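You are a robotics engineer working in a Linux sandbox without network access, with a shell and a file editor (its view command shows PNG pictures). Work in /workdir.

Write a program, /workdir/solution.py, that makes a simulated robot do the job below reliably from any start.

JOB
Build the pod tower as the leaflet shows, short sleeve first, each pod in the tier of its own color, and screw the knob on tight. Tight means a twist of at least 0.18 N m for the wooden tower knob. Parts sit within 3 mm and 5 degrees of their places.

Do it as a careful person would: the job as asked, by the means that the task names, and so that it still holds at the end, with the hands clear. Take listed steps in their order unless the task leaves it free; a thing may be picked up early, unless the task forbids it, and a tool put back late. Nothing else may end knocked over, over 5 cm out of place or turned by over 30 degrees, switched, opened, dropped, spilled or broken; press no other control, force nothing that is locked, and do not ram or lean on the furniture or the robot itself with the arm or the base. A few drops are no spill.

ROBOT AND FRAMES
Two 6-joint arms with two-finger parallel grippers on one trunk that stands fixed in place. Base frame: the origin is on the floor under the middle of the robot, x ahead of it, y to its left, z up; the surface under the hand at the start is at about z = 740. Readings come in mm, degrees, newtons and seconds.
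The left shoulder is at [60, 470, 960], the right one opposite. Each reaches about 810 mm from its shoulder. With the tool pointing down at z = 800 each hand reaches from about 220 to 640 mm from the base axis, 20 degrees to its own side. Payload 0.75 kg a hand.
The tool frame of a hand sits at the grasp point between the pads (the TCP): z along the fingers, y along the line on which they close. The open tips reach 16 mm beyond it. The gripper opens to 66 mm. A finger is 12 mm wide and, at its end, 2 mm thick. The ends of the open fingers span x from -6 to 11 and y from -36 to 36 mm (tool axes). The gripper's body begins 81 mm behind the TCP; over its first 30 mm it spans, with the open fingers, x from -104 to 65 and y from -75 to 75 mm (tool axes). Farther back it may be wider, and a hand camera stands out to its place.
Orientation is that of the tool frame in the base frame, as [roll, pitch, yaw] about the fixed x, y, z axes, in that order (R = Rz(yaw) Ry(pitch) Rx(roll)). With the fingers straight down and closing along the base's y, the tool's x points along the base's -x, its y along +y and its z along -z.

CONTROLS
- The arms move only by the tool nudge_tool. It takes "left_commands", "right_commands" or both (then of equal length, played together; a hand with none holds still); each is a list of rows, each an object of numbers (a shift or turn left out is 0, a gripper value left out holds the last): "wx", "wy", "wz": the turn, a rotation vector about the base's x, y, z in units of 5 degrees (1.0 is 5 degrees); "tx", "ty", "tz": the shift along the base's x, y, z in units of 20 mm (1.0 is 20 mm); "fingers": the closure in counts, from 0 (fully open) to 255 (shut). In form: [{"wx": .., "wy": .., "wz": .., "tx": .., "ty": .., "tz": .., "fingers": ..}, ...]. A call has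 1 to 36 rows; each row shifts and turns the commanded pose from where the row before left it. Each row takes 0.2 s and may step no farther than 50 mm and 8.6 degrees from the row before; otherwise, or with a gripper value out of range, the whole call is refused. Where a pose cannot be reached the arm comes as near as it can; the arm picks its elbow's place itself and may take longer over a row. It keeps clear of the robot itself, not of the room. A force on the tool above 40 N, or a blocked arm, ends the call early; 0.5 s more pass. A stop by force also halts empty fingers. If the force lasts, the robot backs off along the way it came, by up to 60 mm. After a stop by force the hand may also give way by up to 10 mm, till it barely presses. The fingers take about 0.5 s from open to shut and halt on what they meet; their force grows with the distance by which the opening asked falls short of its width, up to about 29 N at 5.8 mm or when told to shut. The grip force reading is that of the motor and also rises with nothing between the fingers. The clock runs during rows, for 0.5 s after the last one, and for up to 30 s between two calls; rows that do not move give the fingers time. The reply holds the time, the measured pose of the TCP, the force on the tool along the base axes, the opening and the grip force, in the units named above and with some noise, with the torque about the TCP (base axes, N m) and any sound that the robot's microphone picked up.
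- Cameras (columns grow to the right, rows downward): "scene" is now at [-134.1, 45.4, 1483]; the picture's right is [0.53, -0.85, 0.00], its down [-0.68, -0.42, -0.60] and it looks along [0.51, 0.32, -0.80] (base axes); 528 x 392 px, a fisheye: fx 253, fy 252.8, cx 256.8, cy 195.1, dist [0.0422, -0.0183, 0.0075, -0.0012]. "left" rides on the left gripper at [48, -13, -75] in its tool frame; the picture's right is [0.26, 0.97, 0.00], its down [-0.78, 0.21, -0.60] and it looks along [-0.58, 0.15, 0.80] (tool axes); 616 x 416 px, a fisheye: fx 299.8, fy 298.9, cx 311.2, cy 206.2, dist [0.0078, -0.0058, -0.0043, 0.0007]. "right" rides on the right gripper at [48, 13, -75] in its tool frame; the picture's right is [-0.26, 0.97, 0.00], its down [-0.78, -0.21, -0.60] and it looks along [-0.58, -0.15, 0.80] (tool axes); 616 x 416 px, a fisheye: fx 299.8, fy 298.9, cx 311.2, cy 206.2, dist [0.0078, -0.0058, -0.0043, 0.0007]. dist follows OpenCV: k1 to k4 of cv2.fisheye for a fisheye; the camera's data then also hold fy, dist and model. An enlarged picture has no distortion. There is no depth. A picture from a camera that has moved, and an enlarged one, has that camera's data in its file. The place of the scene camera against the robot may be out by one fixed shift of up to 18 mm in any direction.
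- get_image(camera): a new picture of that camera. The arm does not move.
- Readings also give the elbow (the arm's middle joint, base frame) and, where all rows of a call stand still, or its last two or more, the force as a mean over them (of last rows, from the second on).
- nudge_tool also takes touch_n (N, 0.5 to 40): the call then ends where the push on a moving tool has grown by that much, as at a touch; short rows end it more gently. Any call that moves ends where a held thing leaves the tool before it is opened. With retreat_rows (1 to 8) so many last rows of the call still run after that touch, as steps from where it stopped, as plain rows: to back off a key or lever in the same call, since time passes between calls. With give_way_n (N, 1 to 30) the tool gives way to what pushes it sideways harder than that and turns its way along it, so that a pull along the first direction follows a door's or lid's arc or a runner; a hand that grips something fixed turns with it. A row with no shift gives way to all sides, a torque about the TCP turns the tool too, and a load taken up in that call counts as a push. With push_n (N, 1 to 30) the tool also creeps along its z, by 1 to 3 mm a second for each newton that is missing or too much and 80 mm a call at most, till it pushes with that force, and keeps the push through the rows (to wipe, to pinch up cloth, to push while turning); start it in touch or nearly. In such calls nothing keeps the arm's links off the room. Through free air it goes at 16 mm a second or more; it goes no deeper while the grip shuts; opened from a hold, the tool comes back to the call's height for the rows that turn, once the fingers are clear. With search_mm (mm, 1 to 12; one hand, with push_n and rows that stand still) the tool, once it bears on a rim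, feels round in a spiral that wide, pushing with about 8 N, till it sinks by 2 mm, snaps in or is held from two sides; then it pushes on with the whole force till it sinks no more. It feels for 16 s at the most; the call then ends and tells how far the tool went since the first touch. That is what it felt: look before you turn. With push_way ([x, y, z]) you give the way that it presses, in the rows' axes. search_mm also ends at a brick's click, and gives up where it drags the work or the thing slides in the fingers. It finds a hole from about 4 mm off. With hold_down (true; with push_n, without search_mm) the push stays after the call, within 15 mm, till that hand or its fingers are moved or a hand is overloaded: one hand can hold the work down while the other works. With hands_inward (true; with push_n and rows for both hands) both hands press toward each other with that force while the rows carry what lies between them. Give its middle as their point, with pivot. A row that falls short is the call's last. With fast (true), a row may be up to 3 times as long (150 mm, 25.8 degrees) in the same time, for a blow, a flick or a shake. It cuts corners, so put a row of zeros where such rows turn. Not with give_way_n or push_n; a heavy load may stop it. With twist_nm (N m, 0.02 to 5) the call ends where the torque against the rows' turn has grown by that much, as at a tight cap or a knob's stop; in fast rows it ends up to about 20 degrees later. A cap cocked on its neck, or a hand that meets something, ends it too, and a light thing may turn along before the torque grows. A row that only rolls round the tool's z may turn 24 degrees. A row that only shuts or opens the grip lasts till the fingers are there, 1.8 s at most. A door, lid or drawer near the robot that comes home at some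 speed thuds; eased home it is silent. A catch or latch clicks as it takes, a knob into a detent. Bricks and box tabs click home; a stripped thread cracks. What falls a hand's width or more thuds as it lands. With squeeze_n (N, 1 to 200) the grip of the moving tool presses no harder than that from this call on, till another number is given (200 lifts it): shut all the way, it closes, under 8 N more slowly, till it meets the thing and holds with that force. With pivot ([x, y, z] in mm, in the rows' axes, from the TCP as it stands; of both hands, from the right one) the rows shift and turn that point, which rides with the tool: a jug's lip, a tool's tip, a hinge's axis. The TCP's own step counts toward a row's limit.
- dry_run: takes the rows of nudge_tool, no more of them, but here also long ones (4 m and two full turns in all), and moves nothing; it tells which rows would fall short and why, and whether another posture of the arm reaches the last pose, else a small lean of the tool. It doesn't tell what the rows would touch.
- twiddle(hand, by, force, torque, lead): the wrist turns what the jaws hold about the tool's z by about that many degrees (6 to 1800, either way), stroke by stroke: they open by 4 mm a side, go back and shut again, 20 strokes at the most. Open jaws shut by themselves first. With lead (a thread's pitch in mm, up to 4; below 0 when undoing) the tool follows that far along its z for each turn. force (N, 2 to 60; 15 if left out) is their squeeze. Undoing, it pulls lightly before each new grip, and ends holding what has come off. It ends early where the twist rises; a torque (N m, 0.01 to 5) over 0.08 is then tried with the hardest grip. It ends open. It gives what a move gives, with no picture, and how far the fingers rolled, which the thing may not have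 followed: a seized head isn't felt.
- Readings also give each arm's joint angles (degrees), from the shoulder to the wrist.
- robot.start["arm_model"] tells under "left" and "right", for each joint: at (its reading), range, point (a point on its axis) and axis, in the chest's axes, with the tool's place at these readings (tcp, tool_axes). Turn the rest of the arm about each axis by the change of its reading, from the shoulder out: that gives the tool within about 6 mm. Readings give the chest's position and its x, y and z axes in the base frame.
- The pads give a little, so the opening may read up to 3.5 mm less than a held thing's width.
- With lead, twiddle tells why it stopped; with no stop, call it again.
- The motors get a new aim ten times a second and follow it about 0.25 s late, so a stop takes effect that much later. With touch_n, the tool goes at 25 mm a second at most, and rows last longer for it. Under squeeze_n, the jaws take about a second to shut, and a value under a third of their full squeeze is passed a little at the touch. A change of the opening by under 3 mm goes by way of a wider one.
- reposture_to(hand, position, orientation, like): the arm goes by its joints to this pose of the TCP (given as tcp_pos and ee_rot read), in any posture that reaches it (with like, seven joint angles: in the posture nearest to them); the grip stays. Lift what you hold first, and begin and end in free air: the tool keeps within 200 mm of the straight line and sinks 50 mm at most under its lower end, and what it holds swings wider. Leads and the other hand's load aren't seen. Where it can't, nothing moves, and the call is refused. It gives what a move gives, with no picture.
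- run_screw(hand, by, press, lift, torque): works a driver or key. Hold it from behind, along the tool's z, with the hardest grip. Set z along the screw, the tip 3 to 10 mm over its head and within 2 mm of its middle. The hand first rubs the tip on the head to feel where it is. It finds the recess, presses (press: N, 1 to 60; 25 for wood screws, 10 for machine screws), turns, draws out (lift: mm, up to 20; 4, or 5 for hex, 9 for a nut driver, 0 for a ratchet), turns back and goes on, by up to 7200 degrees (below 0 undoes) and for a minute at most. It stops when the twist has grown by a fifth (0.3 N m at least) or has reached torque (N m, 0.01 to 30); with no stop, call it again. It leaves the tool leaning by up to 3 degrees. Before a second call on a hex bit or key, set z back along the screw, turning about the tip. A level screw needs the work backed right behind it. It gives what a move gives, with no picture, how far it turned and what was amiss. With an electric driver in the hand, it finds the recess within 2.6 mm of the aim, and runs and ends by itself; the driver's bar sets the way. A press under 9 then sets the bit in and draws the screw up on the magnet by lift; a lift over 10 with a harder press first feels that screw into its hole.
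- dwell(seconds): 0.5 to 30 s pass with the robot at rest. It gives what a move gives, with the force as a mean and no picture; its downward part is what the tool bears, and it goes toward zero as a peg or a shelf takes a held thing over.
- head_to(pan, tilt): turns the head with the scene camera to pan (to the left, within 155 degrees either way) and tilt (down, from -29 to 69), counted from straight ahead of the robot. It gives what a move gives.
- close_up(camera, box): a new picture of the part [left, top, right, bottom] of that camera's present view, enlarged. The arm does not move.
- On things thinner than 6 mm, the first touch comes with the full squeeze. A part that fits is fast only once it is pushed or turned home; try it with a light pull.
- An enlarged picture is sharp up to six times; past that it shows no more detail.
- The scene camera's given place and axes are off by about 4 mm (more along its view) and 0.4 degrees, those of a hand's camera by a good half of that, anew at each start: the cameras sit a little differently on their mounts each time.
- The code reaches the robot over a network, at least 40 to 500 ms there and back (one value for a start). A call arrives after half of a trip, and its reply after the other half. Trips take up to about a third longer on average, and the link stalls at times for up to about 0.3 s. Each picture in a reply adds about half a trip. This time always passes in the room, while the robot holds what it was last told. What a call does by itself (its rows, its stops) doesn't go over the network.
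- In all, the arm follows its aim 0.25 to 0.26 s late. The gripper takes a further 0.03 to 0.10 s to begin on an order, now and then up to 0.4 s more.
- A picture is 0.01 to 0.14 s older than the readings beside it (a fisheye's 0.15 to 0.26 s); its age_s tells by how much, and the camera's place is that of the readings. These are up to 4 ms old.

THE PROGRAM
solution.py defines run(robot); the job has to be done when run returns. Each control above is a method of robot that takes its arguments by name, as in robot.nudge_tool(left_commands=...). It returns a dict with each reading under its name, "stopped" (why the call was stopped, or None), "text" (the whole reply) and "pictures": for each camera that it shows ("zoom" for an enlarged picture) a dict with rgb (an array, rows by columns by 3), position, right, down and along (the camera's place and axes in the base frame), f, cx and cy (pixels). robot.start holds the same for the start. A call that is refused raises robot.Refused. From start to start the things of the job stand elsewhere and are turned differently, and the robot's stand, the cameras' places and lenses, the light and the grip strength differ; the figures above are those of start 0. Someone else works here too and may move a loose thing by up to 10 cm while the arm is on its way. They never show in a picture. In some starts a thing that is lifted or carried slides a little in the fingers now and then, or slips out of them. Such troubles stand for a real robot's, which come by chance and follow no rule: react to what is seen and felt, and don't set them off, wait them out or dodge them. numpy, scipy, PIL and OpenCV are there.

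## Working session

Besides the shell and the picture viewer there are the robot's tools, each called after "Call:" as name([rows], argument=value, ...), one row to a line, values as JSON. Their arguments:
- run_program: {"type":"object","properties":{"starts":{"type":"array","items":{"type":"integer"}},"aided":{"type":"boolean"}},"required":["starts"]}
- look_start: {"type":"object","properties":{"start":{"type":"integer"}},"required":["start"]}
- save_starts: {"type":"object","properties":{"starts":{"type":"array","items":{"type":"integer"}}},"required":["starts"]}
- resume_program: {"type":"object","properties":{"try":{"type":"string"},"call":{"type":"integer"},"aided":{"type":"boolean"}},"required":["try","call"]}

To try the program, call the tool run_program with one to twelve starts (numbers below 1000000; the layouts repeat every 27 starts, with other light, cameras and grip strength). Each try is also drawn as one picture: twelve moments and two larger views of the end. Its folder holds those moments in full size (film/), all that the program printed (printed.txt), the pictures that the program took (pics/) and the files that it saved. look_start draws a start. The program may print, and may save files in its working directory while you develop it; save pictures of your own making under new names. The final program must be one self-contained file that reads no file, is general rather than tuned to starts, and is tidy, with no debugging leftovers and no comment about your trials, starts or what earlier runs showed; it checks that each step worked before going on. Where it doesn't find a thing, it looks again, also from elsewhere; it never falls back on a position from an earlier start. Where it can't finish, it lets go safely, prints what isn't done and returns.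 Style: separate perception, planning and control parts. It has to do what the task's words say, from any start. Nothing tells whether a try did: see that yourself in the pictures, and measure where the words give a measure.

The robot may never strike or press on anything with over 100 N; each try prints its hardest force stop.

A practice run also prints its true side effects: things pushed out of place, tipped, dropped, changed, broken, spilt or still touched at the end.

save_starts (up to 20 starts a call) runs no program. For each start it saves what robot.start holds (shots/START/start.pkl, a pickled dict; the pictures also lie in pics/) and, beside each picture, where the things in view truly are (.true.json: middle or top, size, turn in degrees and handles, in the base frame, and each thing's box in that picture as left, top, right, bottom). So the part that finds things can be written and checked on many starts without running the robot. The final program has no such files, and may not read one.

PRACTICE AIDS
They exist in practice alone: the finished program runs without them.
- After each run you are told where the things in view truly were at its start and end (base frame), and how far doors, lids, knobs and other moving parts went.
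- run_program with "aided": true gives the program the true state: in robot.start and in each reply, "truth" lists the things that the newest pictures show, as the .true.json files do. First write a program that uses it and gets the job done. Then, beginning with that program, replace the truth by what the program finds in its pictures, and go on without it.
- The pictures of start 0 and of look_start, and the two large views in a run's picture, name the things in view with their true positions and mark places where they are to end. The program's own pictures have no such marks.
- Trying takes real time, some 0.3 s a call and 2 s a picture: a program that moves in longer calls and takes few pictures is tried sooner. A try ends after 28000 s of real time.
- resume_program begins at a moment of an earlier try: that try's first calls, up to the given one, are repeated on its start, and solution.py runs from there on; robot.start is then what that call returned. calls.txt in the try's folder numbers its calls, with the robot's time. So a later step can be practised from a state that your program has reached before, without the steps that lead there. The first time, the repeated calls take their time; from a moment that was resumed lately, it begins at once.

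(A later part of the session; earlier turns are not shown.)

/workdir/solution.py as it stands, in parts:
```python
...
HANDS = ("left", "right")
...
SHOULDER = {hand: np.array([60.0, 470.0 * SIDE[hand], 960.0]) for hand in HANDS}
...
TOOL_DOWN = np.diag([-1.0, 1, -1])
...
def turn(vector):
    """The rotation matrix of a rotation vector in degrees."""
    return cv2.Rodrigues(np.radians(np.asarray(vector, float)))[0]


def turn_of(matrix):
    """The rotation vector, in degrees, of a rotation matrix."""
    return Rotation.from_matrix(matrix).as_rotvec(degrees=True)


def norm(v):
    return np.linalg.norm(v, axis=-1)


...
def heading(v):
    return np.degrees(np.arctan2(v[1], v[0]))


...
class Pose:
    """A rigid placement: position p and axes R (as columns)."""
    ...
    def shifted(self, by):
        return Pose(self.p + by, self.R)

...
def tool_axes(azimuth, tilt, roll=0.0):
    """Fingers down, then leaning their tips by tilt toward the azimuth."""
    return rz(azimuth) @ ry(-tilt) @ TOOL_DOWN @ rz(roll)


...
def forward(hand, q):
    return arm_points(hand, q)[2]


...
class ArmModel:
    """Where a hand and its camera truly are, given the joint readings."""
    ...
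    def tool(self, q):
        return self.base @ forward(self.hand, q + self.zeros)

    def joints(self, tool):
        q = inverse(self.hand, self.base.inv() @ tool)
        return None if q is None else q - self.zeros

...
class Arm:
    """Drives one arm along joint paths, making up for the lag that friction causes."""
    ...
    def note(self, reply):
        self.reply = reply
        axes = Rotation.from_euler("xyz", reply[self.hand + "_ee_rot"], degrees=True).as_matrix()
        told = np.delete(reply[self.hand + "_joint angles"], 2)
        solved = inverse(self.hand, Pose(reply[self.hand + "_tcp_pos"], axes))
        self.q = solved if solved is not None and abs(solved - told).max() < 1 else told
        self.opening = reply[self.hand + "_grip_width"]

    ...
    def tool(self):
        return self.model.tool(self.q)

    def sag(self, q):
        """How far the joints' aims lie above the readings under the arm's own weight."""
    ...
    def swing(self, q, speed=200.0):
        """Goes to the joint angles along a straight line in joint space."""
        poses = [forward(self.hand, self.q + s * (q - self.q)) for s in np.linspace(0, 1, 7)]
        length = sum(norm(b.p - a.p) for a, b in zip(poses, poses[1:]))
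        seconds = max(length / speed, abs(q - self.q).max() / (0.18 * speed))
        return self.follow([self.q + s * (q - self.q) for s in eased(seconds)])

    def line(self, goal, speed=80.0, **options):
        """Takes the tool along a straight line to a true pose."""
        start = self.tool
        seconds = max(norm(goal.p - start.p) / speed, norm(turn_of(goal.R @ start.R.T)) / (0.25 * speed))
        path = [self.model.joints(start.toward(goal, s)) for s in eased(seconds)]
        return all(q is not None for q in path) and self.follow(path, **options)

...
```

View /workdir/m1.png

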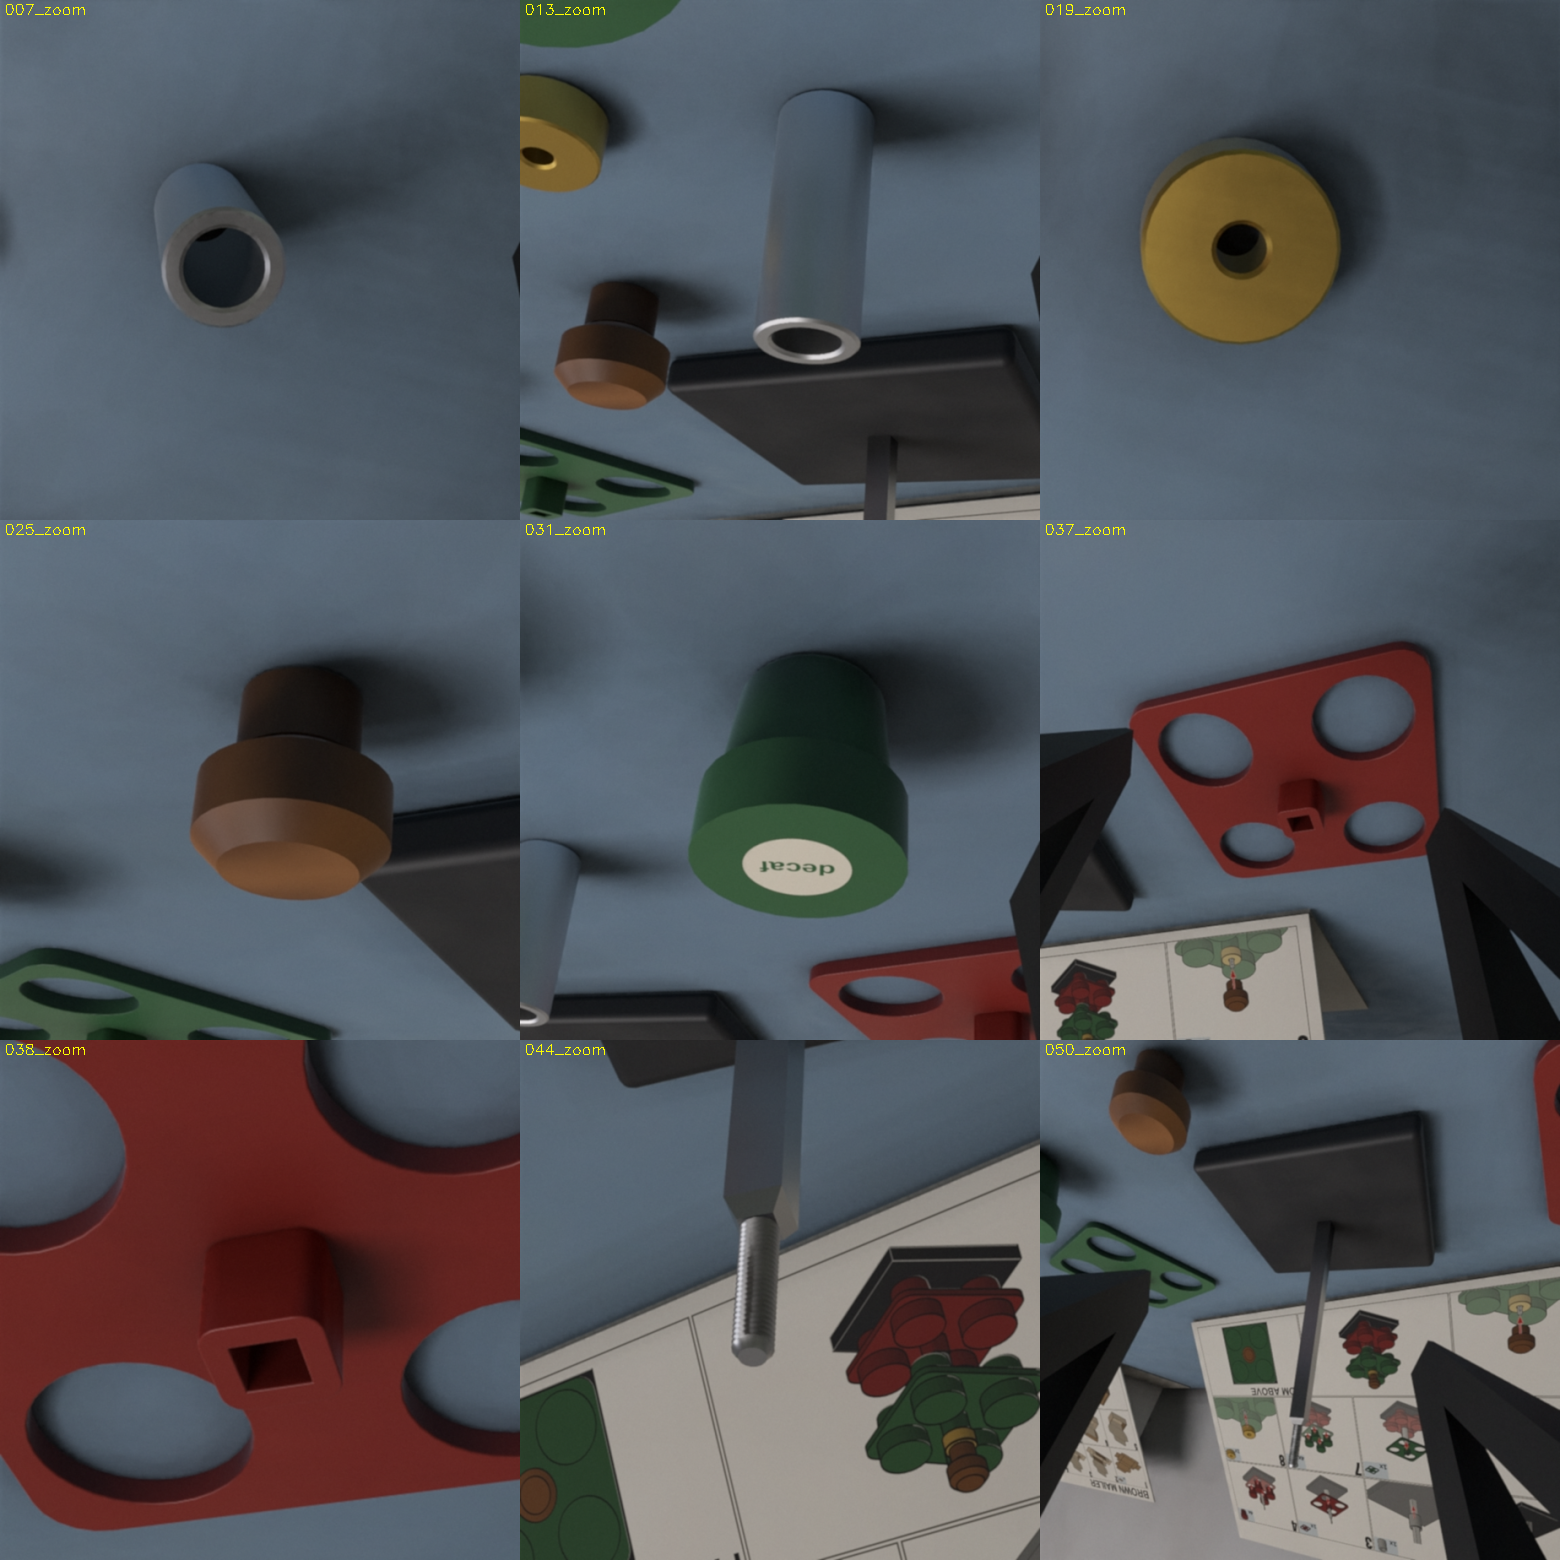

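```bash
cd /workdir; head -60 runs/009_start22/printed.txt; cat dev/an4.py | head -50
```

```text
swing [ 1.18 -1.42 -2.  ] [ 0.27  0.41 -0.22 -0.6  -0.32  0.48] [-0.11  0.21  0.42  0.16  0.15 -0.24]
    [-0.51 -1.26 -2.3 ] [ 0.03  0.43 -0.17  0.37  0.1  -0.71] [-0.16 -0.62  0.42 -0.16  0.05  0.24]
    [-0.06 -0.27 -2.15] [ 0.06  0.33 -0.09 -0.08  0.05  0.54] [-0.16 -0.62  0.42 -0.08 -0.15 -0.24]
    [-0.39 -0.51  0.59] [ 0.07 -0.2   0.24  0.07 -0.36 -0.28] [-0.16 -0.42  0.18  0.09  0.15  0.04]
    [-0.29  0.41  0.68] [-0.06 -0.23  0.23  0.14 -0.17 -0.15] [-0.1   0.62 -0.42 -0.16  0.15  0.24]
    [0.3  0.05 0.94] [ 0.05  0.03 -0.27 -0.27  0.35  0.35] [ 0.11  0.59 -0.15  0.11 -0.15 -0.11]
    [ 0.65  0.32 -0.27] [-0.04  0.09 -0.1  -0.14  0.06 -0.14] [-0.12  0.53  0.42  0.16 -0.15 -0.1 ]
  down [ 0.28 -0.15  1.66] [ 0.09 -0.15 -0.12 -0.29  0.09  0.36] [ 0.07  0.62  0.42  0.16 -0.15 -0.24] [1.0, 0.1, 1.4]
  down [-0.87  0.4   0.38] [ 0.04 -0.15  0.12 -0.03  0.1  -0.02] [-0.16  0.62  0.3   0.16 -0.15 -0.22] [0.1, -0.7, 1.9]
  down [-0.54  0.77 -1.16] [-0.11 -0.03  0.31  0.28 -0.21 -0.53] [-0.05  0.62  0.11 -0.12  0.06  0.24] [0.6, -0.3, 1.3]
  down [-1.17  0.17 -2.37] [-0.09  0.18  0.24  0.56 -0.14 -0.73] [ 0.16  0.44  0.17 -0.16 -0.01  0.24] [0.7, -0.2, 0.9]
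  down [-1.3  -0.14 -1.84] [ 0.08  0.15  0.15  0.16 -0.07  0.21] [ 0.08  0.47  0.27 -0.16 -0.08  0.03] [-0.1, 0.6, 0.5]
swing [-1.04  0.03 -2.76] [-0.14  0.12  0.37  0.6  -0.33 -0.42] [-0.02 -0.62  0.05 -0.16  0.15  0.24]
    [-1.3   2.69 -1.04] [-0.1  -0.18  0.37 -0.25  0.21  0.28] [ 0.16 -0.44 -0.42  0.09 -0.06 -0.04]
    [-1.03  0.95  0.11] [ 0.   -0.25  0.32 -0.07 -0.07 -0.04] [ 0.16  0.62 -0.42  0.16 -0.08 -0.2 ]
    [ 0.47 -0.36  1.11] [ 0.04 -0.03 -0.17 -0.11  0.09  0.03] [ 0.12  0.62 -0.25  0.16  0.06 -0.24]
    [ 0.92 -0.48 -0.62] [-0.08  0.21 -0.15  0.18 -0.08 -0.19] [-0.08  0.38  0.42 -0.02 -0.07 -0.02]
    [ 0.48 -0.37 -0.75] [ 0.1   0.2  -0.12 -0.29  0.    0.59] [ 0.06 -0.62  0.42  0.13  0.14 -0.24]
    [-0.1   0.05  0.74] [ 0.11 -0.08 -0.04 -0.31  0.1   0.6 ] [-0.16 -0.54  0.42  0.16  0.05 -0.24]
  down [-0.63 -0.21  1.78] [-0.03 -0.16 -0.18  0.3   0.42 -0.44] [-0.13  0.62  0.42 -0.14 -0.15  0.2 ] [0.1, -0.1, 1.4]
  down [-0.09 -0.68 -1.3 ] [-0.05  0.15  0.07  0.38 -0.24 -0.58] [ 0.16  0.47  0.35 -0.16  0.09  0.24] [0.3, -0.1, 0.2]
  down [-0.45  0.25 -2.28] [ 0.1   0.11  0.34 -0.3  -0.45  0.32] [ 0.06  0.51  0.08  0.14  0.15 -0.08] [1.0, -1.3, 1.4]
  down [ 0.01  0.69 -2.04] [-0.04  0.18  0.17 -0.13 -0.23 -0.21] [-0.12  0.44  0.25  0.16  0.08 -0.03] [-0.2, -1.0, 1.3]
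  down [-1.31  0.05 -1.19] [ 0.1   0.02  0.2  -0.03 -0.03  0.33] [ 0.06  0.6   0.22  0.16 -0.12 -0.09] [0.2, 0.0, 1.9]
swing [-0.8   0.35 -0.24] [ 0.14 -0.34  0.61 -0.25 -0.59  0.24] [ 0.02  0.62 -0.42  0.16  0.15 -0.24]
    [-0.43 -0.32 -0.5 ] [-0.03  0.08 -0.02  0.26  0.06 -0.39] [-0.13  0.54 -0.4  -0.1   0.09  0.15]
    [ 0.6  -1.12  2.29] [-0.04  0.13 -0.63  0.22  0.49 -0.1 ] [-0.12 -0.62  0.21 -0.16 -0.15  0.24]
    [ 1.32 -1.27  0.96] [ 0.12  0.11 -0.34 -0.33 -0.12  0.16] [ 0.04 -0.62  0.42  0.16 -0.03  0.08]
    [-0.41 -0.13 -1.74] [ 0.09  0.04  0.26 -0.11 -0.3  -0.05] [-0.16 -0.62  0.16  0.16  0.15 -0.19]
    [-0.2   1.4  -0.76] [-0.12  0.01  0.09  0.05  0.23  0.2 ] [-0.04 -0.62 -0.42  0.11 -0.08  0.04]
    [-0.68  0.91 -0.35] [-0.03 -0.01  0.04 -0.    0.28  0.03] [ 0.16 -0.6  -0.42 -0.16 -0.15 -0.24]
  down [-0.4  -0.48  1.33] [ 0.07 -0.22  0.14  0.01 -0.19  0.08] [ 0.09  0.62  0.28  0.15  0.05 -0.24] [0.4, -0.9, 0.0]
  down [-0.14  0.47 -0.26] [-0.05 -0.22  0.45  0.09 -0.47 -0.46] [-0.11  0.62 -0.03  0.07  0.15  0.22] [0.9, -0.5, 1.9]
  down [-0.66 -0.4  -3.25] [ 0.07  0.39 -0.03  0.03  0.02  0.05] [ 0.09  0.24  0.42  0.13 -0.15  0.19] [0.9, -0.2, 1.3]
  down [ 0.07 -0.73 -2.63] [-0.03  0.49 -0.3   0.24  0.19 -0.44] [-0.13  0.13  0.42 -0.08 -0.15  0.2 ] [-0.4, 0.5, 1.4]
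  down [-1.22 -0.33 -4.19] [ 0.16  0.58 -0.22 -0.16  0.32  0.34] [-0.    0.04  0.42  0.08 -0.15 -0.13] [0.2, -0.5, 1.1]
swing [-0.38  0.5  -6.58] [-0.15  0.56  0.72  0.26 -1.03 -0.03] [-0.01 -0.62 -0.3  -0.16  0.15  0.24]
    [-3.76  3.27 -3.74] [-0.2  -0.04  0.73  0.17  0.26 -0.05] [ 0.16 -0.59 -0.42 -0.16 -0.12  0.24]
    [-1.07 -0.2  -0.12] [ 0.3   0.02 -0.03 -0.36  0.26  0.06] [-0.14 -0.62 -0.39  0.16 -0.15  0.18]
    [-0.59 -0.01  0.65] [ 0.19 -0.09 -0.04 -0.27  0.2  -0.2 ] [-0.16 -0.51 -0.38  0.16 -0.15 -0.04]
    [ 1.16 -0.01 -0.34] [-0.19 -0.08  0.21  0.18 -0.61 -0.07] [ 0.03  0.62  0.21 -0.02  0.15  0.24]
    [ 0.27  0.76 -1.42] [ 0.02  0.21  0.02 -0.31  0.    0.43] [ 0.14  0.41 -0.42  0.15  0.14 -0.19]
    [-0.17 -0.14  0.3 ] [-0.   -0.08  0.04  0.08 -0.04 -0.1 ] [ 0.16 -0.54 -0.42  0.08  0.15 -0.14]
  down [-0.32 -0.42 -1.42] [ 0.19  0.2   0.04 -0.22 -0.09  0.2 ] [-0.03  0.42  0.38  0.06 -0.06  0.04] [0.3, 0.0, 0.4]
  down [-0.3   0.12 -0.69] [ 0.09  0.16 -0.07 -0.18  0.18 -0.05] [-0.16  0.46  0.42  0.16 -0.15 -0.19] [0.3, -0.9, 0.5]
  down [-0.3   0.27 -1.46] [-0.08  0.24  0.    0.15  0.07 -0.16] [-0.08  0.38  0.42  0.01 -0.15 -0.08] [0.1, 0.3, 1.7]
  down [-0.06  0.16 -0.91] [-0.06  0.    0.22  0.12 -0.35 -0.06] [ 0.16  0.62  0.2  -0.16  0.15 -0.02] [0.9, 0.1, 2.1]
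  down [-0.71  0.1  -1.13] [-0.    0.    0.26  0.14 -0.3  -0.34] [ 0.16  0.61  0.15 -0.16  0.15  0.1 ] [0.4, -0.1, 0.8]
swing [-1.08 -0.88 -1.3 ] [ 0.23  0.06  0.18 -0.12 -0.29  0.11] [-0.07  0.56 -0.42 -0.04  0.15  0.13]
    [-0.17 -0.04 -1.1 ] [ 0.    0.25 -0.18  0.06  0.28 -0.29] [-0.16 -0.62 -0.24  0.1  -0.14  0.05]
    [0.65 0.42 1.71] [ 0.01 -0.16 -0.1  -0.28  0.14  0.27] [-0.16 -0.46  0.42  0.12 -0.15 -0.03]
    [0.48 0.42 0.45] [-0.12 -0.19  0.21  0.08 -0.29 -0.05] [-0.03  0.62  0.21  0.08  0.15 -0.19]
    [-0.38  0.75 -0.22] [-0.03 -0.06  0.1   0.03  0.09  0.08] [ 0.16  0.62 -0.42 -0.16  0.06  0.16]
    [-0.4  -0.16  0.06] [ 0.02 -0.06  0.07  0.08 -0.07 -0.29] [ 0.1   0.62 -0.42 -0.16 -0.08  0.05]
    [ 0.69 -1.39 -0.71] [ 0.05  0.29 -0.26 -0.05 -0.07 -0.2 ] [ 0.07  0.33 -0.16 -0.11  0.15  0.24]
  down [ 1.12 -0.46 -0.07] [ 0.04  0.12 -0.13 -0.31 -0.11  0.47] [-0.16  0.5   0.42  0.16 -0.04 -0.23] [1.1, -1.6, 1.6]
  down [1.03 0.31 0.72] [-0.08 -0.   -0.13 -0.13  0.09  0.31] [-0.08  0.62  0.42  0.16 -0.15 -0.24] [0.7, -0.2, 2.7]
  down [-1.07  0.56 -1.48] [ 0.01 -0.11  0.47  0.15 -0.43 -0.17] [ 0.15  0.62 -0.05  0.01  0.15 -0.07] [-0.3, 0.0, 0.6]
  down [-1.48  0.25 -1.61] [ 0.05  0.18  0.01  0.25  0.25 -0.29] [ 0.1   0.44  0.41 -0.16 -0.15  0.24] [0.0, -0.9, 1.0]
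  down [ 0.93  0.43 -1.17] [-0.17  0.28 -0.2   0.11  0.19 -0.03] [ 0.01  0.35  0.42 -0.16 -0.15  0.24] [-0.2, -0.2, -0.4]
from an2 import *
def prep(run,h):
    pods,D=load(run)
    D=[d for d in D if d['h']==h and d['res'] and len(d['res'][1])>=2 and d['res'][3]<0.5]
    P=np.array([p[1] for p in pods]); obs=[]
    MR={'left':rv([-0.5444,-0.4187,1.2652]),'right':rv([-0.4482,-0.5833,1.7599])}[h]; MP=np.array([48,-12.46 if h=='left' else 12.46,-75.45])
    for k,d in enumerate(D):
        cam=d['cam']; x=d['res'][0]; R=cam.R@MR.T; p=cam.p-R@MP; d['q']=ik(h,p,R); d['tau']=frames(h,d['q'])[2]
        a=np.linspace(0,2*np.pi,40,endpoint=False)
        for i,u in zip(d['res'][1],d['res'][2]):
            pr=lambda X:cam.projc((X-cam.p-x[:3])@(rv(x[3:])@cam.R))
            m=cv2.moments(pr(P[i]+12*np.c_[np.cos(a),np.sin(a),0*a]).astype(np.float32))
            obs.append((k,i,u-(np.array([m['m10'],m['m01']])/m['m00']-pr(P[i]))))
    return P,D,obs,MR,MP
def rot(ax,a):
    return Rot.from_rotvec(np.outer(np.radians(a),np.eye(3)[ax])).as_matrix()
SPEC=dict(off=(6,3),comp=(6,0.5),camp=(3,4),camr=(3,0.4),basep=(3,5),baser=(2,0.5),lm=(16,0.3),link=(3,5),twist=(4,0.5),lat=(2,3),gain=(6,0.01),sin=(12,0.3),foc=(3,1.0))
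def fit(data,h,use):
    P,D,obs,MR,MP=data; s=-1 if h=='left' else 1
    Q=np.array([d['q'] for d in D]); T=np.array([d['tau'] for d in D]); K=np.array([o[0] for o in obs]); I=np.array([o[1] for o in obs]); U=np.array([o[2] for o in obs])
    sl={};n=0
    for k in use: sl[k]=slice(n,n+SPEC[k][0]); n+=SPEC[k][0]
    def res(x):
        g=lambda k:x[sl[k]] if k in sl else np.zeros(SPEC[k][0])
        q=Q+g('off')+g('comp')*T+g('gain')*(Q-Q.mean(0))+g('sin')[:6]*np.sin(np.radians(Q))+g('sin')[6:]*np.cos(np.radians(Q)); L=g('link'); tw=g('twist')
        R=rv(np.radians(np.r_[g('baser'),0]))@rot(2,s*q[:,0]); p=SH[h]+g('basep')+R@[L[0],g('lat')[0],0]
        R=R@rx(tw[0])@rot(1,q[:,1]); p=p+R@[59.6,0,300+L[1]]
        R=R@rz(tw[1])@rot(1,q[:,2]-90); p=p+R@[300+L[2],0,0]
        R=R@rz(tw[2])@rot(0,s*q[:,3])@rot(1,q[:,4]); p=p+R@[0,g('lat')[1],0]; R=R@rz(tw[3])@rot(0,s*q[:,5]); p=p+R@[199.7,0,0]; R=R@TT
        c=p+R@(MP+g('camp')); Rc=R@rv(np.radians(g('camr')))@MR
        PP=P+np.c_[g('lm').reshape(8,2),np.zeros(8)]
        cam=D[0]['cam']; uv=cam.projc(np.einsum('nji,nj->ni',Rc[K],PP[I]-c[K]))
        uv=uv+(uv-[cam.cx,cam.cy])*g('foc')[0]/100+g('foc')[1:]
        return np.r_[(uv-U).ravel()/0.1,np.concatenate([x[sl[k]]/SPEC[k][1] for k in use])]
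    r=least_squares(res,np.zeros(n),loss='soft_l1',f_scale=2); e=r.fun[:-n]*0.1
    print(h,[u for u in use],'rms %.3f med %.3f'%(np.sqrt((e**2).mean()),np.median(abs(e))))
    print('      ',*[f'{k} {r.x[sl[k]]*(100 if k=="gain" else 1)}' for k in use if k!='lm'])
if __name__=='__main__':
  for run in sys.argv[1:]:
    for h in SH:
        data=prep(run,h); b=['off','camp','camr','lm']
        for ex in ([],['basep'],['link'],['basep','comp'],['basep','baser','comp'],['basep','baser','comp','link'],['basep','baser','comp','foc'],['basep','baser','comp','link','twist','lat','gain','foc']):
            fit(data,h,b+ex)
```

```bash
cd /workdir/dev; cat > cal22.py <<'E'

import pickle
np.set_printoptions(precision=2,suppress=True,linewidth=200)
CAL={'left':[0.99,-0.43,0.36,-3,0.89,-0.39, 5.07,-2.98,-0.35,0.18,0.23,1.05,0.36,-2.98,-0.17,-0.16,0],
     'right':[-0.4,-0.19,-0.16,1.44,0.99,-3.73,2.44,-0.6,-0.33,-0.01,0.38,-2.84,0.24,4.33,0.07,0.08,-0.06]}
def arms(robot):
    A={h:Arm(robot,h) for h in HANDS}
    for h in HANDS: A[h].model=ArmModel(h,CAL[h])
    return A
def thing(r,name,i=0):
    return [t for t in r['truth'] if t['name']==name][i]
E
cat > x2.py <<'E'
def run(robot):
    A=arms(robot)
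    A['right'].swing(A['right'].model.joints(Pose([300,-520,1060],TOOL_DOWN)))
    a=A['left']
    p=np.array([400,100,950.]); g=Pose(p,tool_axes(heading(p-SHOULDER['left'])+10,15))
    a.swing(a.model.joints(g))
    a.note(robot.nudge_tool(left_commands=[{'tx':0}]*3))
    aim0=a.q+a.sag(a.q)+a.slack; q0=a.q.copy(); aim=aim0.copy(); log=[]
    seq=list(np.arange(0.1,1.21,0.1))+list(np.arange(1.1,-1.21,-0.1))+list(np.arange(-0.9,1.6,0.3))+[0.5,-0.5,-1.5,-1.5,-1.5,1.5,1.5,1.5,0,0]
    for s in seq:
        new=aim0+s
        P0,P1=forward('left',aim),forward('left',new); aim=new
        row=dict(zip(("tx","ty","tz","wx","wy","wz"),np.r_[(P1.p-P0.p)/20,turn_of(P1.R@P0.R.T)/5].tolist()))
        r=robot.nudge_tool(left_commands=[row,{'tx':0}]); a.note(r)
        print('%5.2f'%s,a.q-q0,np.delete(r['left_joint angles'],2),r['t'])
E
cat src/00* src/10* src/60* cal22.py x2.py > ../solution.py
```

```text
(no output)
```

Call:
run_program(starts=[22])

```text
start 22: the program crashed; ended at 59 s after 54 calls; force stops 0; side effects: none; picture: runs/010_start22/film.png
truly, at the start (base frame, mm): pod tower foot middle [549.0, 51.0, 824.0], turned 78.0 degrees; short spacer sleeve middle [288.0, 333.0, 754.0], turned 109.0 degrees; red tower tier middle [549.0, 231.0, 752.0], turned -90.0 degrees; dark roast pod middle [370.0, 460.0, 762.0], turned -122.0 degrees; dark roast pod middle [296.0, 25.0, 762.0], turned 87.0 degrees; dark roast pod middle [410.0, -199.0, 762.0], turned 163.0 degrees; dark roast pod middle [423.0, 340.0, 762.0], turned 176.0 degrees; long spacer sleeve middle [390.0, 130.0, 767.0], turned 108.0 degrees; green tower tier middle [569.0, -173.0, 752.0], turned -167.0 degrees; decaf pod middle [439.0, -107.0, 762.0], turned 122.0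 degrees; decaf pod middle [295.0, 153.0, 762.0], turned -168.0 degrees; decaf pod middle [357.0, 239.0, 762.0], turned -116.0 degrees; decaf pod middle [311.0, -143.0, 762.0], turned -65.0 degrees; brass ferrule middle [357.0, 75.0, 746.0], turned 13.0 degrees; wooden tower knob middle [433.0, 24.0, 757.0], turned -70.0 degrees; leaflet middle [768.0, 4.0, 873.0], turned -86.0 degrees
truly, at the end (base frame, mm): pod tower foot middle [549.0, 51.0, 824.0], turned 78.0 degrees; short spacer sleeve middle [288.0, 333.0, 754.0], turned 109.0 degrees; red tower tier middle [549.0, 231.0, 752.0], turned -90.0 degrees; dark roast pod middle [370.0, 460.0, 762.0], turned -122.0 degrees; dark roast pod middle [296.0, 25.0, 762.0], turned 87.0 degrees; dark roast pod middle [410.0, -199.0, 762.0], turned 163.0 degrees; dark roast pod middle [423.0, 340.0, 762.0], turned 176.0 degrees; long spacer sleeve middle [390.0, 130.0, 767.0], turned 108.0 degrees; green tower tier middle [569.0, -173.0, 752.0], turned -167.0 degrees; decaf pod middle [439.0, -107.0, 762.0], turned 122.0 degrees; decaf pod middle [295.0, 153.0, 762.0], turned -168.0 degrees; decaf pod middle [357.0, 239.0, 762.0], turned -116.0 degrees; decaf pod middle [311.0, -143.0, 762.0], turned -65.0 degrees; brass ferrule middle [357.0, 75.0, 746.0], turned 13.0 degrees; wooden tower knob middle [433.0, 24.0, 757.0], turned -70.0 degrees; whole shallot middle [322.0, -451.0, 755.0], turned -20.0 degrees
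.17 -0.64] [47.7 21.3 85.1 -0.9 59.3 12.5] 35.5
-0.40 [-0.22  1.09  0.3  -0.39 -0.25 -0.63] [47.7 21.3 85.  -1.1 59.3 12.4] 36.5
-0.50 [-0.24  0.88  0.21 -0.41 -0.57 -0.66] [47.7 21.  85.  -1.2 58.9 12.4] 37.5
-0.60 [-0.46  0.86  0.17 -0.48 -0.58 -0.84] [47.5 21.  85.  -1.2 58.9 12.2] 38.5
-0.70 [-0.46  0.78  0.11 -0.7  -0.5  -0.83] [47.4 20.9 84.9 -1.4 58.9 12.2] 39.5
-0.80 [-0.7   0.43  0.18 -0.63 -1.04 -1.04] [47.3 20.6 84.9 -1.4 58.5 12.1] 40.5
-0.90 [-0.69  0.39 -0.08 -0.76 -0.82 -0.97] [47.2 20.5 84.7 -1.4 58.6 12. ] 41.5
-1.00 [-0.72  0.38 -0.15 -1.   -0.9  -0.98] [47.2 20.5 84.6 -1.7 58.6 12. ] 42.5
-1.10 [-0.84  0.34 -0.2  -0.97 -1.21 -1.03] [47.1 20.4 84.6 -1.7 58.2 12. ] 43.5
-1.20 [-1.05  0.25 -0.46 -1.15 -1.23 -1.34] [46.9 20.4 84.3 -1.9 58.3 11.7] 44.5
-0.90 [-0.95  0.27 -0.55 -0.93 -1.1  -1.37] [47.  20.4 84.3 -1.8 58.3 11.8] 45.5
-0.60 [-0.55  0.28 -0.58 -0.66 -0.74 -1.02] [47.4 20.4 84.3 -1.5 58.6 12.2] 46.5
-0.30 [-0.47  0.24 -0.13 -0.17 -0.45 -0.77] [47.5 20.4 84.6 -0.9 59.1 12.3] 47.5
-0.00 [-0.05  0.25  0.22 -0.06 -0.33 -0.39] [47.9 20.4 85.  -0.9 59.1 12.7] 48.6
 0.30 [ 0.27  0.3   0.52  0.13 -0.11 -0.24] [48.2 20.4 85.3 -0.6 59.3 12.8] 49.6
 0.60 [ 0.74  0.6   1.04  0.43 -0.03  0.7 ] [48.6 20.7 85.8 -0.2 59.4 13.7] 50.6
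 0.90 [0.85 0.9  1.23 0.84 0.3  0.74] [48.7 21.1 86.   0.1 59.8 13.8] 51.6
 1.20 [1.21 1.34 1.18 0.95 1.01 1.1 ] [49.1 21.5 86.   0.2 60.4 14.1] 52.6
 1.50 [1.54 1.59 1.67 1.35 1.09 1.28] [49.5 21.7 86.5  0.6 60.5 14.4] 53.6
 0.50 [ 0.54  1.5   1.58  0.86 -0.01  0.47] [48.5 21.7 86.3  0.1 59.5 13.5] 54.6
-0.50 [-0.46  0.93  0.49 -0.26 -0.41 -0.83] [47.5 21.1 85.3 -1.  59.1 12.3] 55.6
-1.50 [-1.41 -0.28 -0.2  -1.49 -1.61 -1.35] [46.5 19.8 84.6 -2.2 57.8 11.7] 56.6
-1.50 [-1.45 -0.32 -0.22 -1.38 -1.68 -1.44] [46.5 19.8 84.6 -2.2 57.8 11.7] 57.6
-1.50 [-1.45 -0.34 -0.28 -1.38 -1.59 -1.45] [46.5 19.8 84.5 -2.2 57.8 11.7] 58.6
Traceback (most recent call last):
  File "solution.py", line 379, in run
    r=robot.nudge_tool(left_commands=[row,{'tx':0}]); a.note(r)
Refused: row 1 steps farther than a row can; nothing moved
```

```bash
cd /workdir; head -30 runs/010_start22/printed.txt
```

```text
 0.10 [ 0.13  0.09  0.41  0.07 -0.31 -0.09] [48.  20.2 85.2 -0.7 59.1 13. ] 9.2
 0.20 [0.28 0.25 0.52 0.07 0.03 0.09] [48.2 20.4 85.3 -0.7 59.5 13.2] 10.2
 0.30 [0.28 0.36 0.43 0.09 0.11 0.09] [48.2 20.4 85.3 -0.7 59.5 13.2] 11.2
 0.40 [ 0.58  0.33  0.78  0.03 -0.1   0.41] [48.5 20.5 85.5 -0.6 59.4 13.4] 12.2
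 0.50 [ 0.53  0.39  0.72  0.8   0.03 -0.01] [48.5 20.5 85.6  0.  59.4 13.1] 13.2
 0.60 [0.56 0.61 0.8  0.79 0.16 0.05] [48.5 20.8 85.6  0.  59.6 13.1] 14.2
 0.70 [0.56 0.82 0.74 0.81 0.51 0.07] [48.5 20.9 85.6  0.  59.9 13.2] 15.2
 0.80 [0.76 0.84 0.93 0.81 0.49 0.28] [48.7 20.9 85.8  0.1 59.9 13.3] 16.2
 0.90 [0.91 1.03 1.2  0.82 0.64 0.44] [48.8 21.2 86.   0.1 60.1 13.5] 17.2
 1.00 [0.89 1.05 1.34 0.99 0.65 0.35] [48.8 21.2 86.1  0.2 60.2 13.5] 18.3
 1.10 [1.03 1.11 1.28 0.98 0.75 0.49] [48.9 21.2 86.1  0.2 60.2 13.6] 19.3
 1.20 [1.08 1.42 1.38 1.33 1.38 0.63] [49.  21.5 86.2  0.6 60.8 13.7] 20.4
 1.10 [1.07 1.43 1.39 1.39 1.25 0.68] [49.  21.5 86.2  0.6 60.7 13.8] 21.4
 1.00 [1.09 1.41 1.41 1.11 1.   0.73] [49.  21.5 86.2  0.3 60.4 13.8] 22.4
 0.90 [1.   1.35 1.42 1.08 0.96 0.74] [48.9 21.5 86.2  0.3 60.4 13.8] 23.4
 0.80 [1.   1.38 1.38 0.85 0.92 0.75] [48.9 21.5 86.1  0.1 60.4 13.8] 24.4
 0.70 [1.   1.41 1.28 0.77 0.69 0.78] [48.9 21.5 86.1  0.1 60.1 13.8] 25.4
 0.60 [0.83 1.33 1.34 0.73 0.52 0.72] [48.7 21.5 86.1  0.1 60.  13.7] 26.4
 0.50 [0.63 1.33 1.14 0.84 0.4  0.36] [48.6 21.5 85.9  0.1 59.9 13.5] 27.4
 0.40 [0.47 1.41 0.98 0.82 0.29 0.2 ] [48.4 21.5 85.8  0.1 59.7 13.3] 28.4
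 0.30 [0.46 1.35 1.02 0.26 0.14 0.16] [48.4 21.5 85.8 -0.5 59.6 13.2] 29.4
 0.20 [0.46 1.28 0.79 0.18 0.14 0.19] [48.4 21.5 85.5 -0.5 59.6 13.2] 30.4
 0.10 [0.39 1.32 0.71 0.2  0.18 0.11] [48.3 21.4 85.5 -0.5 59.6 13.1] 31.4
-0.00 [ 0.05  1.3   0.65  0.27  0.06 -0.36] [48.  21.4 85.5 -0.5 59.5 12.8] 32.5
-0.10 [ 0.06  1.25  0.71 -0.12 -0.28 -0.37] [48.  21.4 85.4 -0.9 59.3 12.7] 33.5
-0.20 [ 0.09  1.27  0.48 -0.18 -0.16 -0.21] [48.  21.4 85.3 -0.9 59.3 12.7] 34.5
-0.30 [-0.21  1.19  0.27 -0.14 -0.17 -0.64] [47.7 21.3 85.1 -0.9 59.3 12.5] 35.5
-0.40 [-0.22  1.09  0.3  -0.39 -0.25 -0.63] [47.7 21.3 85.  -1.1 59.3 12.4] 36.5
-0.50 [-0.24  0.88  0.21 -0.41 -0.57 -0.66] [47.7 21.  85.  -1.2 58.9 12.4] 37.5
-0.60 [-0.46  0.86  0.17 -0.48 -0.58 -0.84] [47.5 21.  85.  -1.2 58.9 12.2] 38.5
```

```bash
cd /workdir/dev; cat > x2.py <<'E'
def run(robot):
    A=arms(robot)
    A['right'].swing(A['right'].model.joints(Pose([300,-520,1060],TOOL_DOWN)))
    a=A['left']
    p=np.array([400,100,950.]); g=Pose(p,tool_axes(heading(p-SHOULDER['left'])+10,15))
    a.swing(a.model.joints(g))
    a.note(robot.nudge_tool(left_commands=[{'tx':0}]*3))
    q0=a.q.copy(); t0=a.tool
    def go(rows,tag,**kw):
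        r=robot.nudge_tool(left_commands=rows,**kw); a.note(r)
        print(tag,a.q-q0,a.tool.p-t0.p,r['t'],r['stopped'])
    for i in range(5): go([{'tx':0}],'zero')
    for i in range(6): go([{'tx':1e-5}],'tiny')
    for i in range(12): go([{'tx':0.3/20}],'x.3')
    for i in range(8): go([{'tx':0.1/20}]*6,'x.1*6')
    for i in range(8): go([{'tx':0.6/20}],'x.6 touch',touch_n=20)
    for i in range(3): a.note(robot.dwell(seconds=1)); print('dwell',a.q-q0,a.tool.p-t0.p)
    print(a.reply['text'])
E
cat src/00* src/10* src/60* cal22.py x2.py > ../solution.py
```

```text
(no output)
```

Call:
run_program(starts=[22])

```text
start 22: the program ran to its end; ended at 53 s after 45 calls; force stops 0; side effects: none; picture: runs/011_start22/film.png
truly, at the start (base frame, mm): pod tower foot middle [549.0, 51.0, 824.0], turned 78.0 degrees; short spacer sleeve middle [288.0, 333.0, 754.0], turned 109.0 degrees; red tower tier middle [549.0, 231.0, 752.0], turned -90.0 degrees; dark roast pod middle [370.0, 460.0, 762.0], turned -122.0 degrees; dark roast pod middle [296.0, 25.0, 762.0], turned 87.0 degrees; dark roast pod middle [410.0, -199.0, 762.0], turned 163.0 degrees; dark roast pod middle [423.0, 340.0, 762.0], turned 176.0 degrees; long spacer sleeve middle [390.0, 130.0, 767.0], turned 108.0 degrees; green tower tier middle [569.0, -173.0, 752.0], turned -167.0 degrees; decaf pod middle [439.0, -107.0, 762.0], turned 122.0 degrees; decaf pod middle [295.0, 153.0, 762.0], turned -168.0 degrees; decaf pod middle [357.0, 239.0, 762.0], turned -116.0 degrees; decaf pod middle [311.0, -143.0, 762.0], turned -65.0 degrees; brass ferrule middle [357.0, 75.0, 746.0], turned 13.0 degrees; wooden tower knob middle [433.0, 24.0, 757.0], turned -70.0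 degrees; leaflet middle [768.0, 4.0, 873.0], turned -86.0 degrees
truly, at the end (base frame, mm): pod tower foot middle [549.0, 51.0, 824.0], turned 78.0 degrees; short spacer sleeve middle [288.0, 333.0, 754.0], turned 109.0 degrees; red tower tier middle [549.0, 231.0, 752.0], turned -90.0 degrees; dark roast pod middle [370.0, 460.0, 762.0], turned -122.0 degrees; dark roast pod middle [296.0, 25.0, 762.0], turned 87.0 degrees; dark roast pod middle [410.0, -199.0, 762.0], turned 163.0 degrees; dark roast pod middle [423.0, 340.0, 762.0], turned 176.0 degrees; long spacer sleeve middle [390.0, 130.0, 767.0], turned 108.0 degrees; green tower tier middle [569.0, -173.0, 752.0], turned -167.0 degrees; decaf pod middle [439.0, -107.0, 762.0], turned 122.0 degrees; decaf pod middle [295.0, 153.0, 762.0], turned -168.0 degrees; decaf pod middle [357.0, 239.0, 762.0], turned -116.0 degrees; decaf pod middle [311.0, -143.0, 762.0], turned -65.0 degrees; brass ferrule middle [357.0, 75.0, 746.0], turned 13.0 degrees; wooden tower knob middle [433.0, 24.0, 757.0], turned -70.0 degrees; whole shallot middle [322.0, -451.0, 755.0], turned -20.0 degrees
  -2.49] 23.5 None
x.3 [-0.12  0.33 -0.02  0.06 -0.1  -0.43] [ 0.87  0.29 -2.69] 24.3 None
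x.3 [-0.12  0.36 -0.05 -0.05 -0.08 -0.37] [ 1.18  0.48 -2.77] 25.1 None
x.3 [-0.13  0.57 -0.1   0.   -0.05 -0.4 ] [ 1.17  0.39 -4.37] 25.9 None
x.3 [-0.18  0.53 -0.04 -0.01 -0.17 -0.44] [ 1.56  0.58 -4.27] 26.7 None
x.1*6 [-0.25  0.55 -0.08  0.01 -0.14 -0.52] [ 2.06  0.88 -4.18] 28.7 None
x.1*6 [-0.33  0.57 -0.24  0.01 -0.1  -0.6 ] [ 2.95  0.87 -3.48] 30.5 None
x.1*6 [-0.43  0.6  -0.3   0.04 -0.07 -0.71] [ 3.64  1.26 -3.39] 32.3 None
x.1*6 [-0.52  0.67 -0.42  0.07 -0.03 -0.81] [ 4.43  1.46 -3.39] 34.1 None
x.1*6 [-0.56  0.91 -0.65 -0.    0.09 -0.81] [ 5.33  1.35 -4.17] 35.9 None
x.1*6 [-0.56  0.98 -0.71 -0.    0.08 -0.81] [ 5.53  1.14 -4.37] 37.7 None
x.1*6 [-0.68  0.94 -0.72  0.01  0.03 -0.94] [ 6.42  1.63 -3.98] 39.5 None
x.1*6 [-0.69  1.07 -0.88  0.04  0.15 -0.96] [ 6.62  1.44 -4.27] 41.4 None
x.6 touch [-0.8   1.01 -0.8   0.04  0.04 -1.07] [ 7.3   2.03 -4.08] 42.2 None
x.6 touch [-0.81  1.1  -0.94  0.07  0.19 -1.09] [ 7.41  1.93 -4.18] 43.0 None
x.6 touch [-0.81  1.11 -1.02  0.07  0.25 -1.09] [ 7.51  1.84 -3.88] 43.8 None
x.6 touch [-0.81  1.36 -1.43  0.07  0.42 -1.09] [ 8.41  0.83 -3.78] 44.6 None
x.6 touch [-0.87  1.41 -1.66  0.09  0.58 -1.17] [ 9.11  0.83 -3.08] 45.4 None
x.6 touch [-0.93  1.48 -1.66  0.11  0.52 -1.24] [ 9.6   1.02 -3.58] 46.2 None
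x.6 touch [-0.98  1.52 -1.65  0.15  0.46 -1.4 ] [ 9.88  1.12 -3.99] 47.0 None
x.6 touch [-1.05  1.58 -1.81  0.18  0.57 -1.48] [10.58  1.21 -3.59] 47.8 None
dwell [-1.04  1.58 -1.84  0.12  0.5  -1.35] [10.88  1.   -3.39]
dwell [-1.09  1.58 -1.88  0.25  0.52 -1.46] [10.97  0.91 -3.21]
dwell [-1.09  1.64 -1.96  0.25  0.55 -1.46] [11.16  0.7  -3.21]
t: 52.6
left_tcp_pos: [408.6, 99.3, 947.1]
left_ee_rot: [-177.5, 14.9, 144.8]
left_ft_force: [-1.8, 1.7, -0.6]
left_mean force: [-1.85, 1.87, -0.54]
left_ft_torque: [0.02, -0.05, -0.02]
left_grip_width: 66.1
left_gripper_force: 0.1
left_joint angles: [47.0, 21.8, 0.0, 82.9, -0.7, 60.2, 11.7]
left_elbow: [173.8, 348.2, 1216.0]
right_tcp_pos: [296.3, -523.4, 1057.5]
right_ee_rot: [-178.0, 0.6, 176.7]
right_ft_force: [0.0, 0.8, -0.3]
right_mean force: [0.35, 0.22, 0.02]
right_ft_torque: [0.03, -0.01, 0.03]
right_grip_width: 66.1
right_gripper_force: 0.1
right_joint angles: [-11.2, -22.7, 0.0, 113.2, -1.9, 88.6, -8.0]
right_elbow: [-0.1, -458.0, 1259.9]
chest position: [0.0, 0.1, 959.9]
chest axes: [[1.0, 0.0, 0.0], [0.0, 1.0, 0.0], [0.0, 0.0, 1.0]]
head pan, tilt: [19.6, 43.7]
```

```bash
cd /workdir; head -42 runs/011_start22/printed.txt
```

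```text
zero [-0.03  0.02 -0.01  0.01 -0.01 -0.03] [ 0.2  0.1 -0.1] 9.0 None
zero [-0.03  0.02  0.01  0.01 -0.03 -0.03] [ 0.19  0.1  -0.2 ] 9.8 None
zero [-0.02  0.02  0.05  0.   -0.07 -0.02] [ 0.09  0.1  -0.4 ] 10.6 None
zero [-0.02  0.02  0.06  0.   -0.09 -0.02] [ 0.09  0.09 -0.5 ] 11.4 None
zero [-0.02  0.03  0.07  0.   -0.1  -0.02] [ 0.09  0.09 -0.6 ] 12.2 None
tiny [ 0.01  0.04  0.05 -0.   -0.09  0.01] [-0.01 -0.11 -0.6 ] 13.0 None
tiny [-0.    0.05  0.06  0.03 -0.11 -0.11] [-0.01 -0.11 -0.7 ] 13.8 None
tiny [-0.01  0.11 -0.03  0.06  0.02 -0.13] [-0.01 -0.1  -0.8 ] 14.6 None
tiny [-0.01  0.12 -0.02  0.06 -0.   -0.13] [-0.01 -0.1  -0.9 ] 15.4 None
tiny [-0.    0.14 -0.03  0.06 -0.01 -0.12] [-0.01 -0.2  -1.  ] 16.2 None
tiny [ 0.01  0.12 -0.01  0.05 -0.02 -0.11] [-0.11 -0.2  -1.  ] 17.0 None
x.3 [ 0.01  0.13  0.    0.05 -0.03 -0.11] [-0.11 -0.2  -1.1 ] 17.9 None
x.3 [-0.    0.16  0.02  0.06 -0.08 -0.12] [-0.01 -0.2  -1.4 ] 18.6 None
x.3 [-0.    0.16  0.03  0.06 -0.09 -0.12] [-0.02 -0.2  -1.5 ] 19.4 None
x.3 [ 0.02  0.17  0.01 -0.   -0.07 -0.27] [-0.01 -0.2  -1.49] 20.2 None
x.3 [ 0.01  0.19  0.    0.   -0.08 -0.28] [ 0.09 -0.21 -1.59] 21.1 None
x.3 [ 0.01  0.2   0.01  0.   -0.09 -0.28] [ 0.09 -0.21 -1.69] 21.9 None
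x.3 [-0.05  0.24  0.04  0.04 -0.07 -0.34] [ 0.18  0.2  -2.29] 22.7 None
x.3 [-0.08  0.27  0.03  0.05 -0.09 -0.38] [ 0.48  0.3  -2.49] 23.5 None
x.3 [-0.12  0.33 -0.02  0.06 -0.1  -0.43] [ 0.87  0.29 -2.69] 24.3 None
x.3 [-0.12  0.36 -0.05 -0.05 -0.08 -0.37] [ 1.18  0.48 -2.77] 25.1 None
x.3 [-0.13  0.57 -0.1   0.   -0.05 -0.4 ] [ 1.17  0.39 -4.37] 25.9 None
x.3 [-0.18  0.53 -0.04 -0.01 -0.17 -0.44] [ 1.56  0.58 -4.27] 26.7 None
x.1*6 [-0.25  0.55 -0.08  0.01 -0.14 -0.52] [ 2.06  0.88 -4.18] 28.7 None
x.1*6 [-0.33  0.57 -0.24  0.01 -0.1  -0.6 ] [ 2.95  0.87 -3.48] 30.5 None
x.1*6 [-0.43  0.6  -0.3   0.04 -0.07 -0.71] [ 3.64  1.26 -3.39] 32.3 None
x.1*6 [-0.52  0.67 -0.42  0.07 -0.03 -0.81] [ 4.43  1.46 -3.39] 34.1 None
x.1*6 [-0.56  0.91 -0.65 -0.    0.09 -0.81] [ 5.33  1.35 -4.17] 35.9 None
x.1*6 [-0.56  0.98 -0.71 -0.    0.08 -0.81] [ 5.53  1.14 -4.37] 37.7 None
x.1*6 [-0.68  0.94 -0.72  0.01  0.03 -0.94] [ 6.42  1.63 -3.98] 39.5 None
x.1*6 [-0.69  1.07 -0.88  0.04  0.15 -0.96] [ 6.62  1.44 -4.27] 41.4 None
x.6 touch [-0.8   1.01 -0.8   0.04  0.04 -1.07] [ 7.3   2.03 -4.08] 42.2 None
x.6 touch [-0.81  1.1  -0.94  0.07  0.19 -1.09] [ 7.41  1.93 -4.18] 43.0 None
x.6 touch [-0.81  1.11 -1.02  0.07  0.25 -1.09] [ 7.51  1.84 -3.88] 43.8 None
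x.6 touch [-0.81  1.36 -1.43  0.07  0.42 -1.09] [ 8.41  0.83 -3.78] 44.6 None
x.6 touch [-0.87  1.41 -1.66  0.09  0.58 -1.17] [ 9.11  0.83 -3.08] 45.4 None
x.6 touch [-0.93  1.48 -1.66  0.11  0.52 -1.24] [ 9.6   1.02 -3.58] 46.2 None
x.6 touch [-0.98  1.52 -1.65  0.15  0.46 -1.4 ] [ 9.88  1.12 -3.99] 47.0 None
x.6 touch [-1.05  1.58 -1.81  0.18  0.57 -1.48] [10.58  1.21 -3.59] 47.8 None
dwell [-1.04  1.58 -1.84  0.12  0.5  -1.35] [10.88  1.   -3.39]
dwell [-1.09  1.58 -1.88  0.25  0.52 -1.46] [10.97  0.91 -3.21]
dwell [-1.09  1.64 -1.96  0.25  0.55 -1.46] [11.16  0.7  -3.21]
```

```bash
cd /workdir/dev; cat > x2.py <<'E'
def step(a,goal,play,gain,anchor):
    tool=a.tool
    spin=turn_of(goal.R@tool.R.T); n=norm(spin); spin=spin*max(0,n-0.4)/n
    d=(goal.p-tool.p)*[gain,gain,1]
    q=a.model.joints(Pose(tool.p+d,turn(spin)@tool.R)); dq=q-a.q
    want=np.where(abs(dq)>0.04,play*np.sign(dq),a.slack)
    want=np.where(want*a.slack>0,a.slack if anchor else np.sign(want)*np.maximum(abs(want),abs(a.slack)),want)
    P0=forward(a.hand,a.q+a.slack); P1=forward(a.hand,q+want)
    sh,sp=P1.p-P0.p,turn_of(P1.R@P0.R.T); n=int(norm(sh)/4)+1
    row=dict(zip(("tx","ty","tz","wx","wy","wz"),(np.r_[sh/20,sp/5]/n).tolist()))
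    q0=a.q; a.note(a.robot.nudge_tool(**{a.hand+'_commands':[row]*n}))
    a.slack=np.clip(q+want-a.q,-play,play)
    moved=a.q-q0
    a.slack=np.where((abs(moved)>0.12),play*np.sign(moved),a.slack)
def run(robot):
    A=arms(robot)
    A['right'].swing(A['right'].model.joints(Pose([300,-520,1060],TOOL_DOWN)))
    a=A['left']
    for name,play,gain in (('A',np.array([.1,.5,.33,0,0,0]),1),('B',np.array([.1,.5,.33,0,0,0]),.7),('C',np.array([.0,.4,.25,0,0,0]),1),('D',np.array([.1,.5,.33,.07,.07,0]),.8)):
        rng=np.random.default_rng(0); E=[]
        for k in range(12):
            p=np.array([rng.uniform(330,430),rng.uniform(50,200),rng.uniform(940,960)])
            g=Pose(p,tool_axes(heading(p-SHOULDER['left'])+rng.uniform(-40,40),rng.uniform(0,25)))
            a.swing(a.model.joints(g.shifted([0,0,30]))); a.line(g,60); e=[a.tool.p-g.p]
            a.slack=np.clip(a.slack,-play,play)
            for i in range(6):
                g=g.shifted([0,0,-3]); step(a,g,play,gain,False); e.append(a.tool.p-g.p)
            E.append(e)
        E=np.array(E); print(name,'xy rms',np.sqrt((norm(E[...,:2])**2).mean(0)),'max',norm(E[...,:2]).max(0),'z',E[...,2].mean(0),E[...,2].std(0))
E
cat src/00* src/10* src/60* cal22.py x2.py > ../solution.py
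```

```text
(no output)
```

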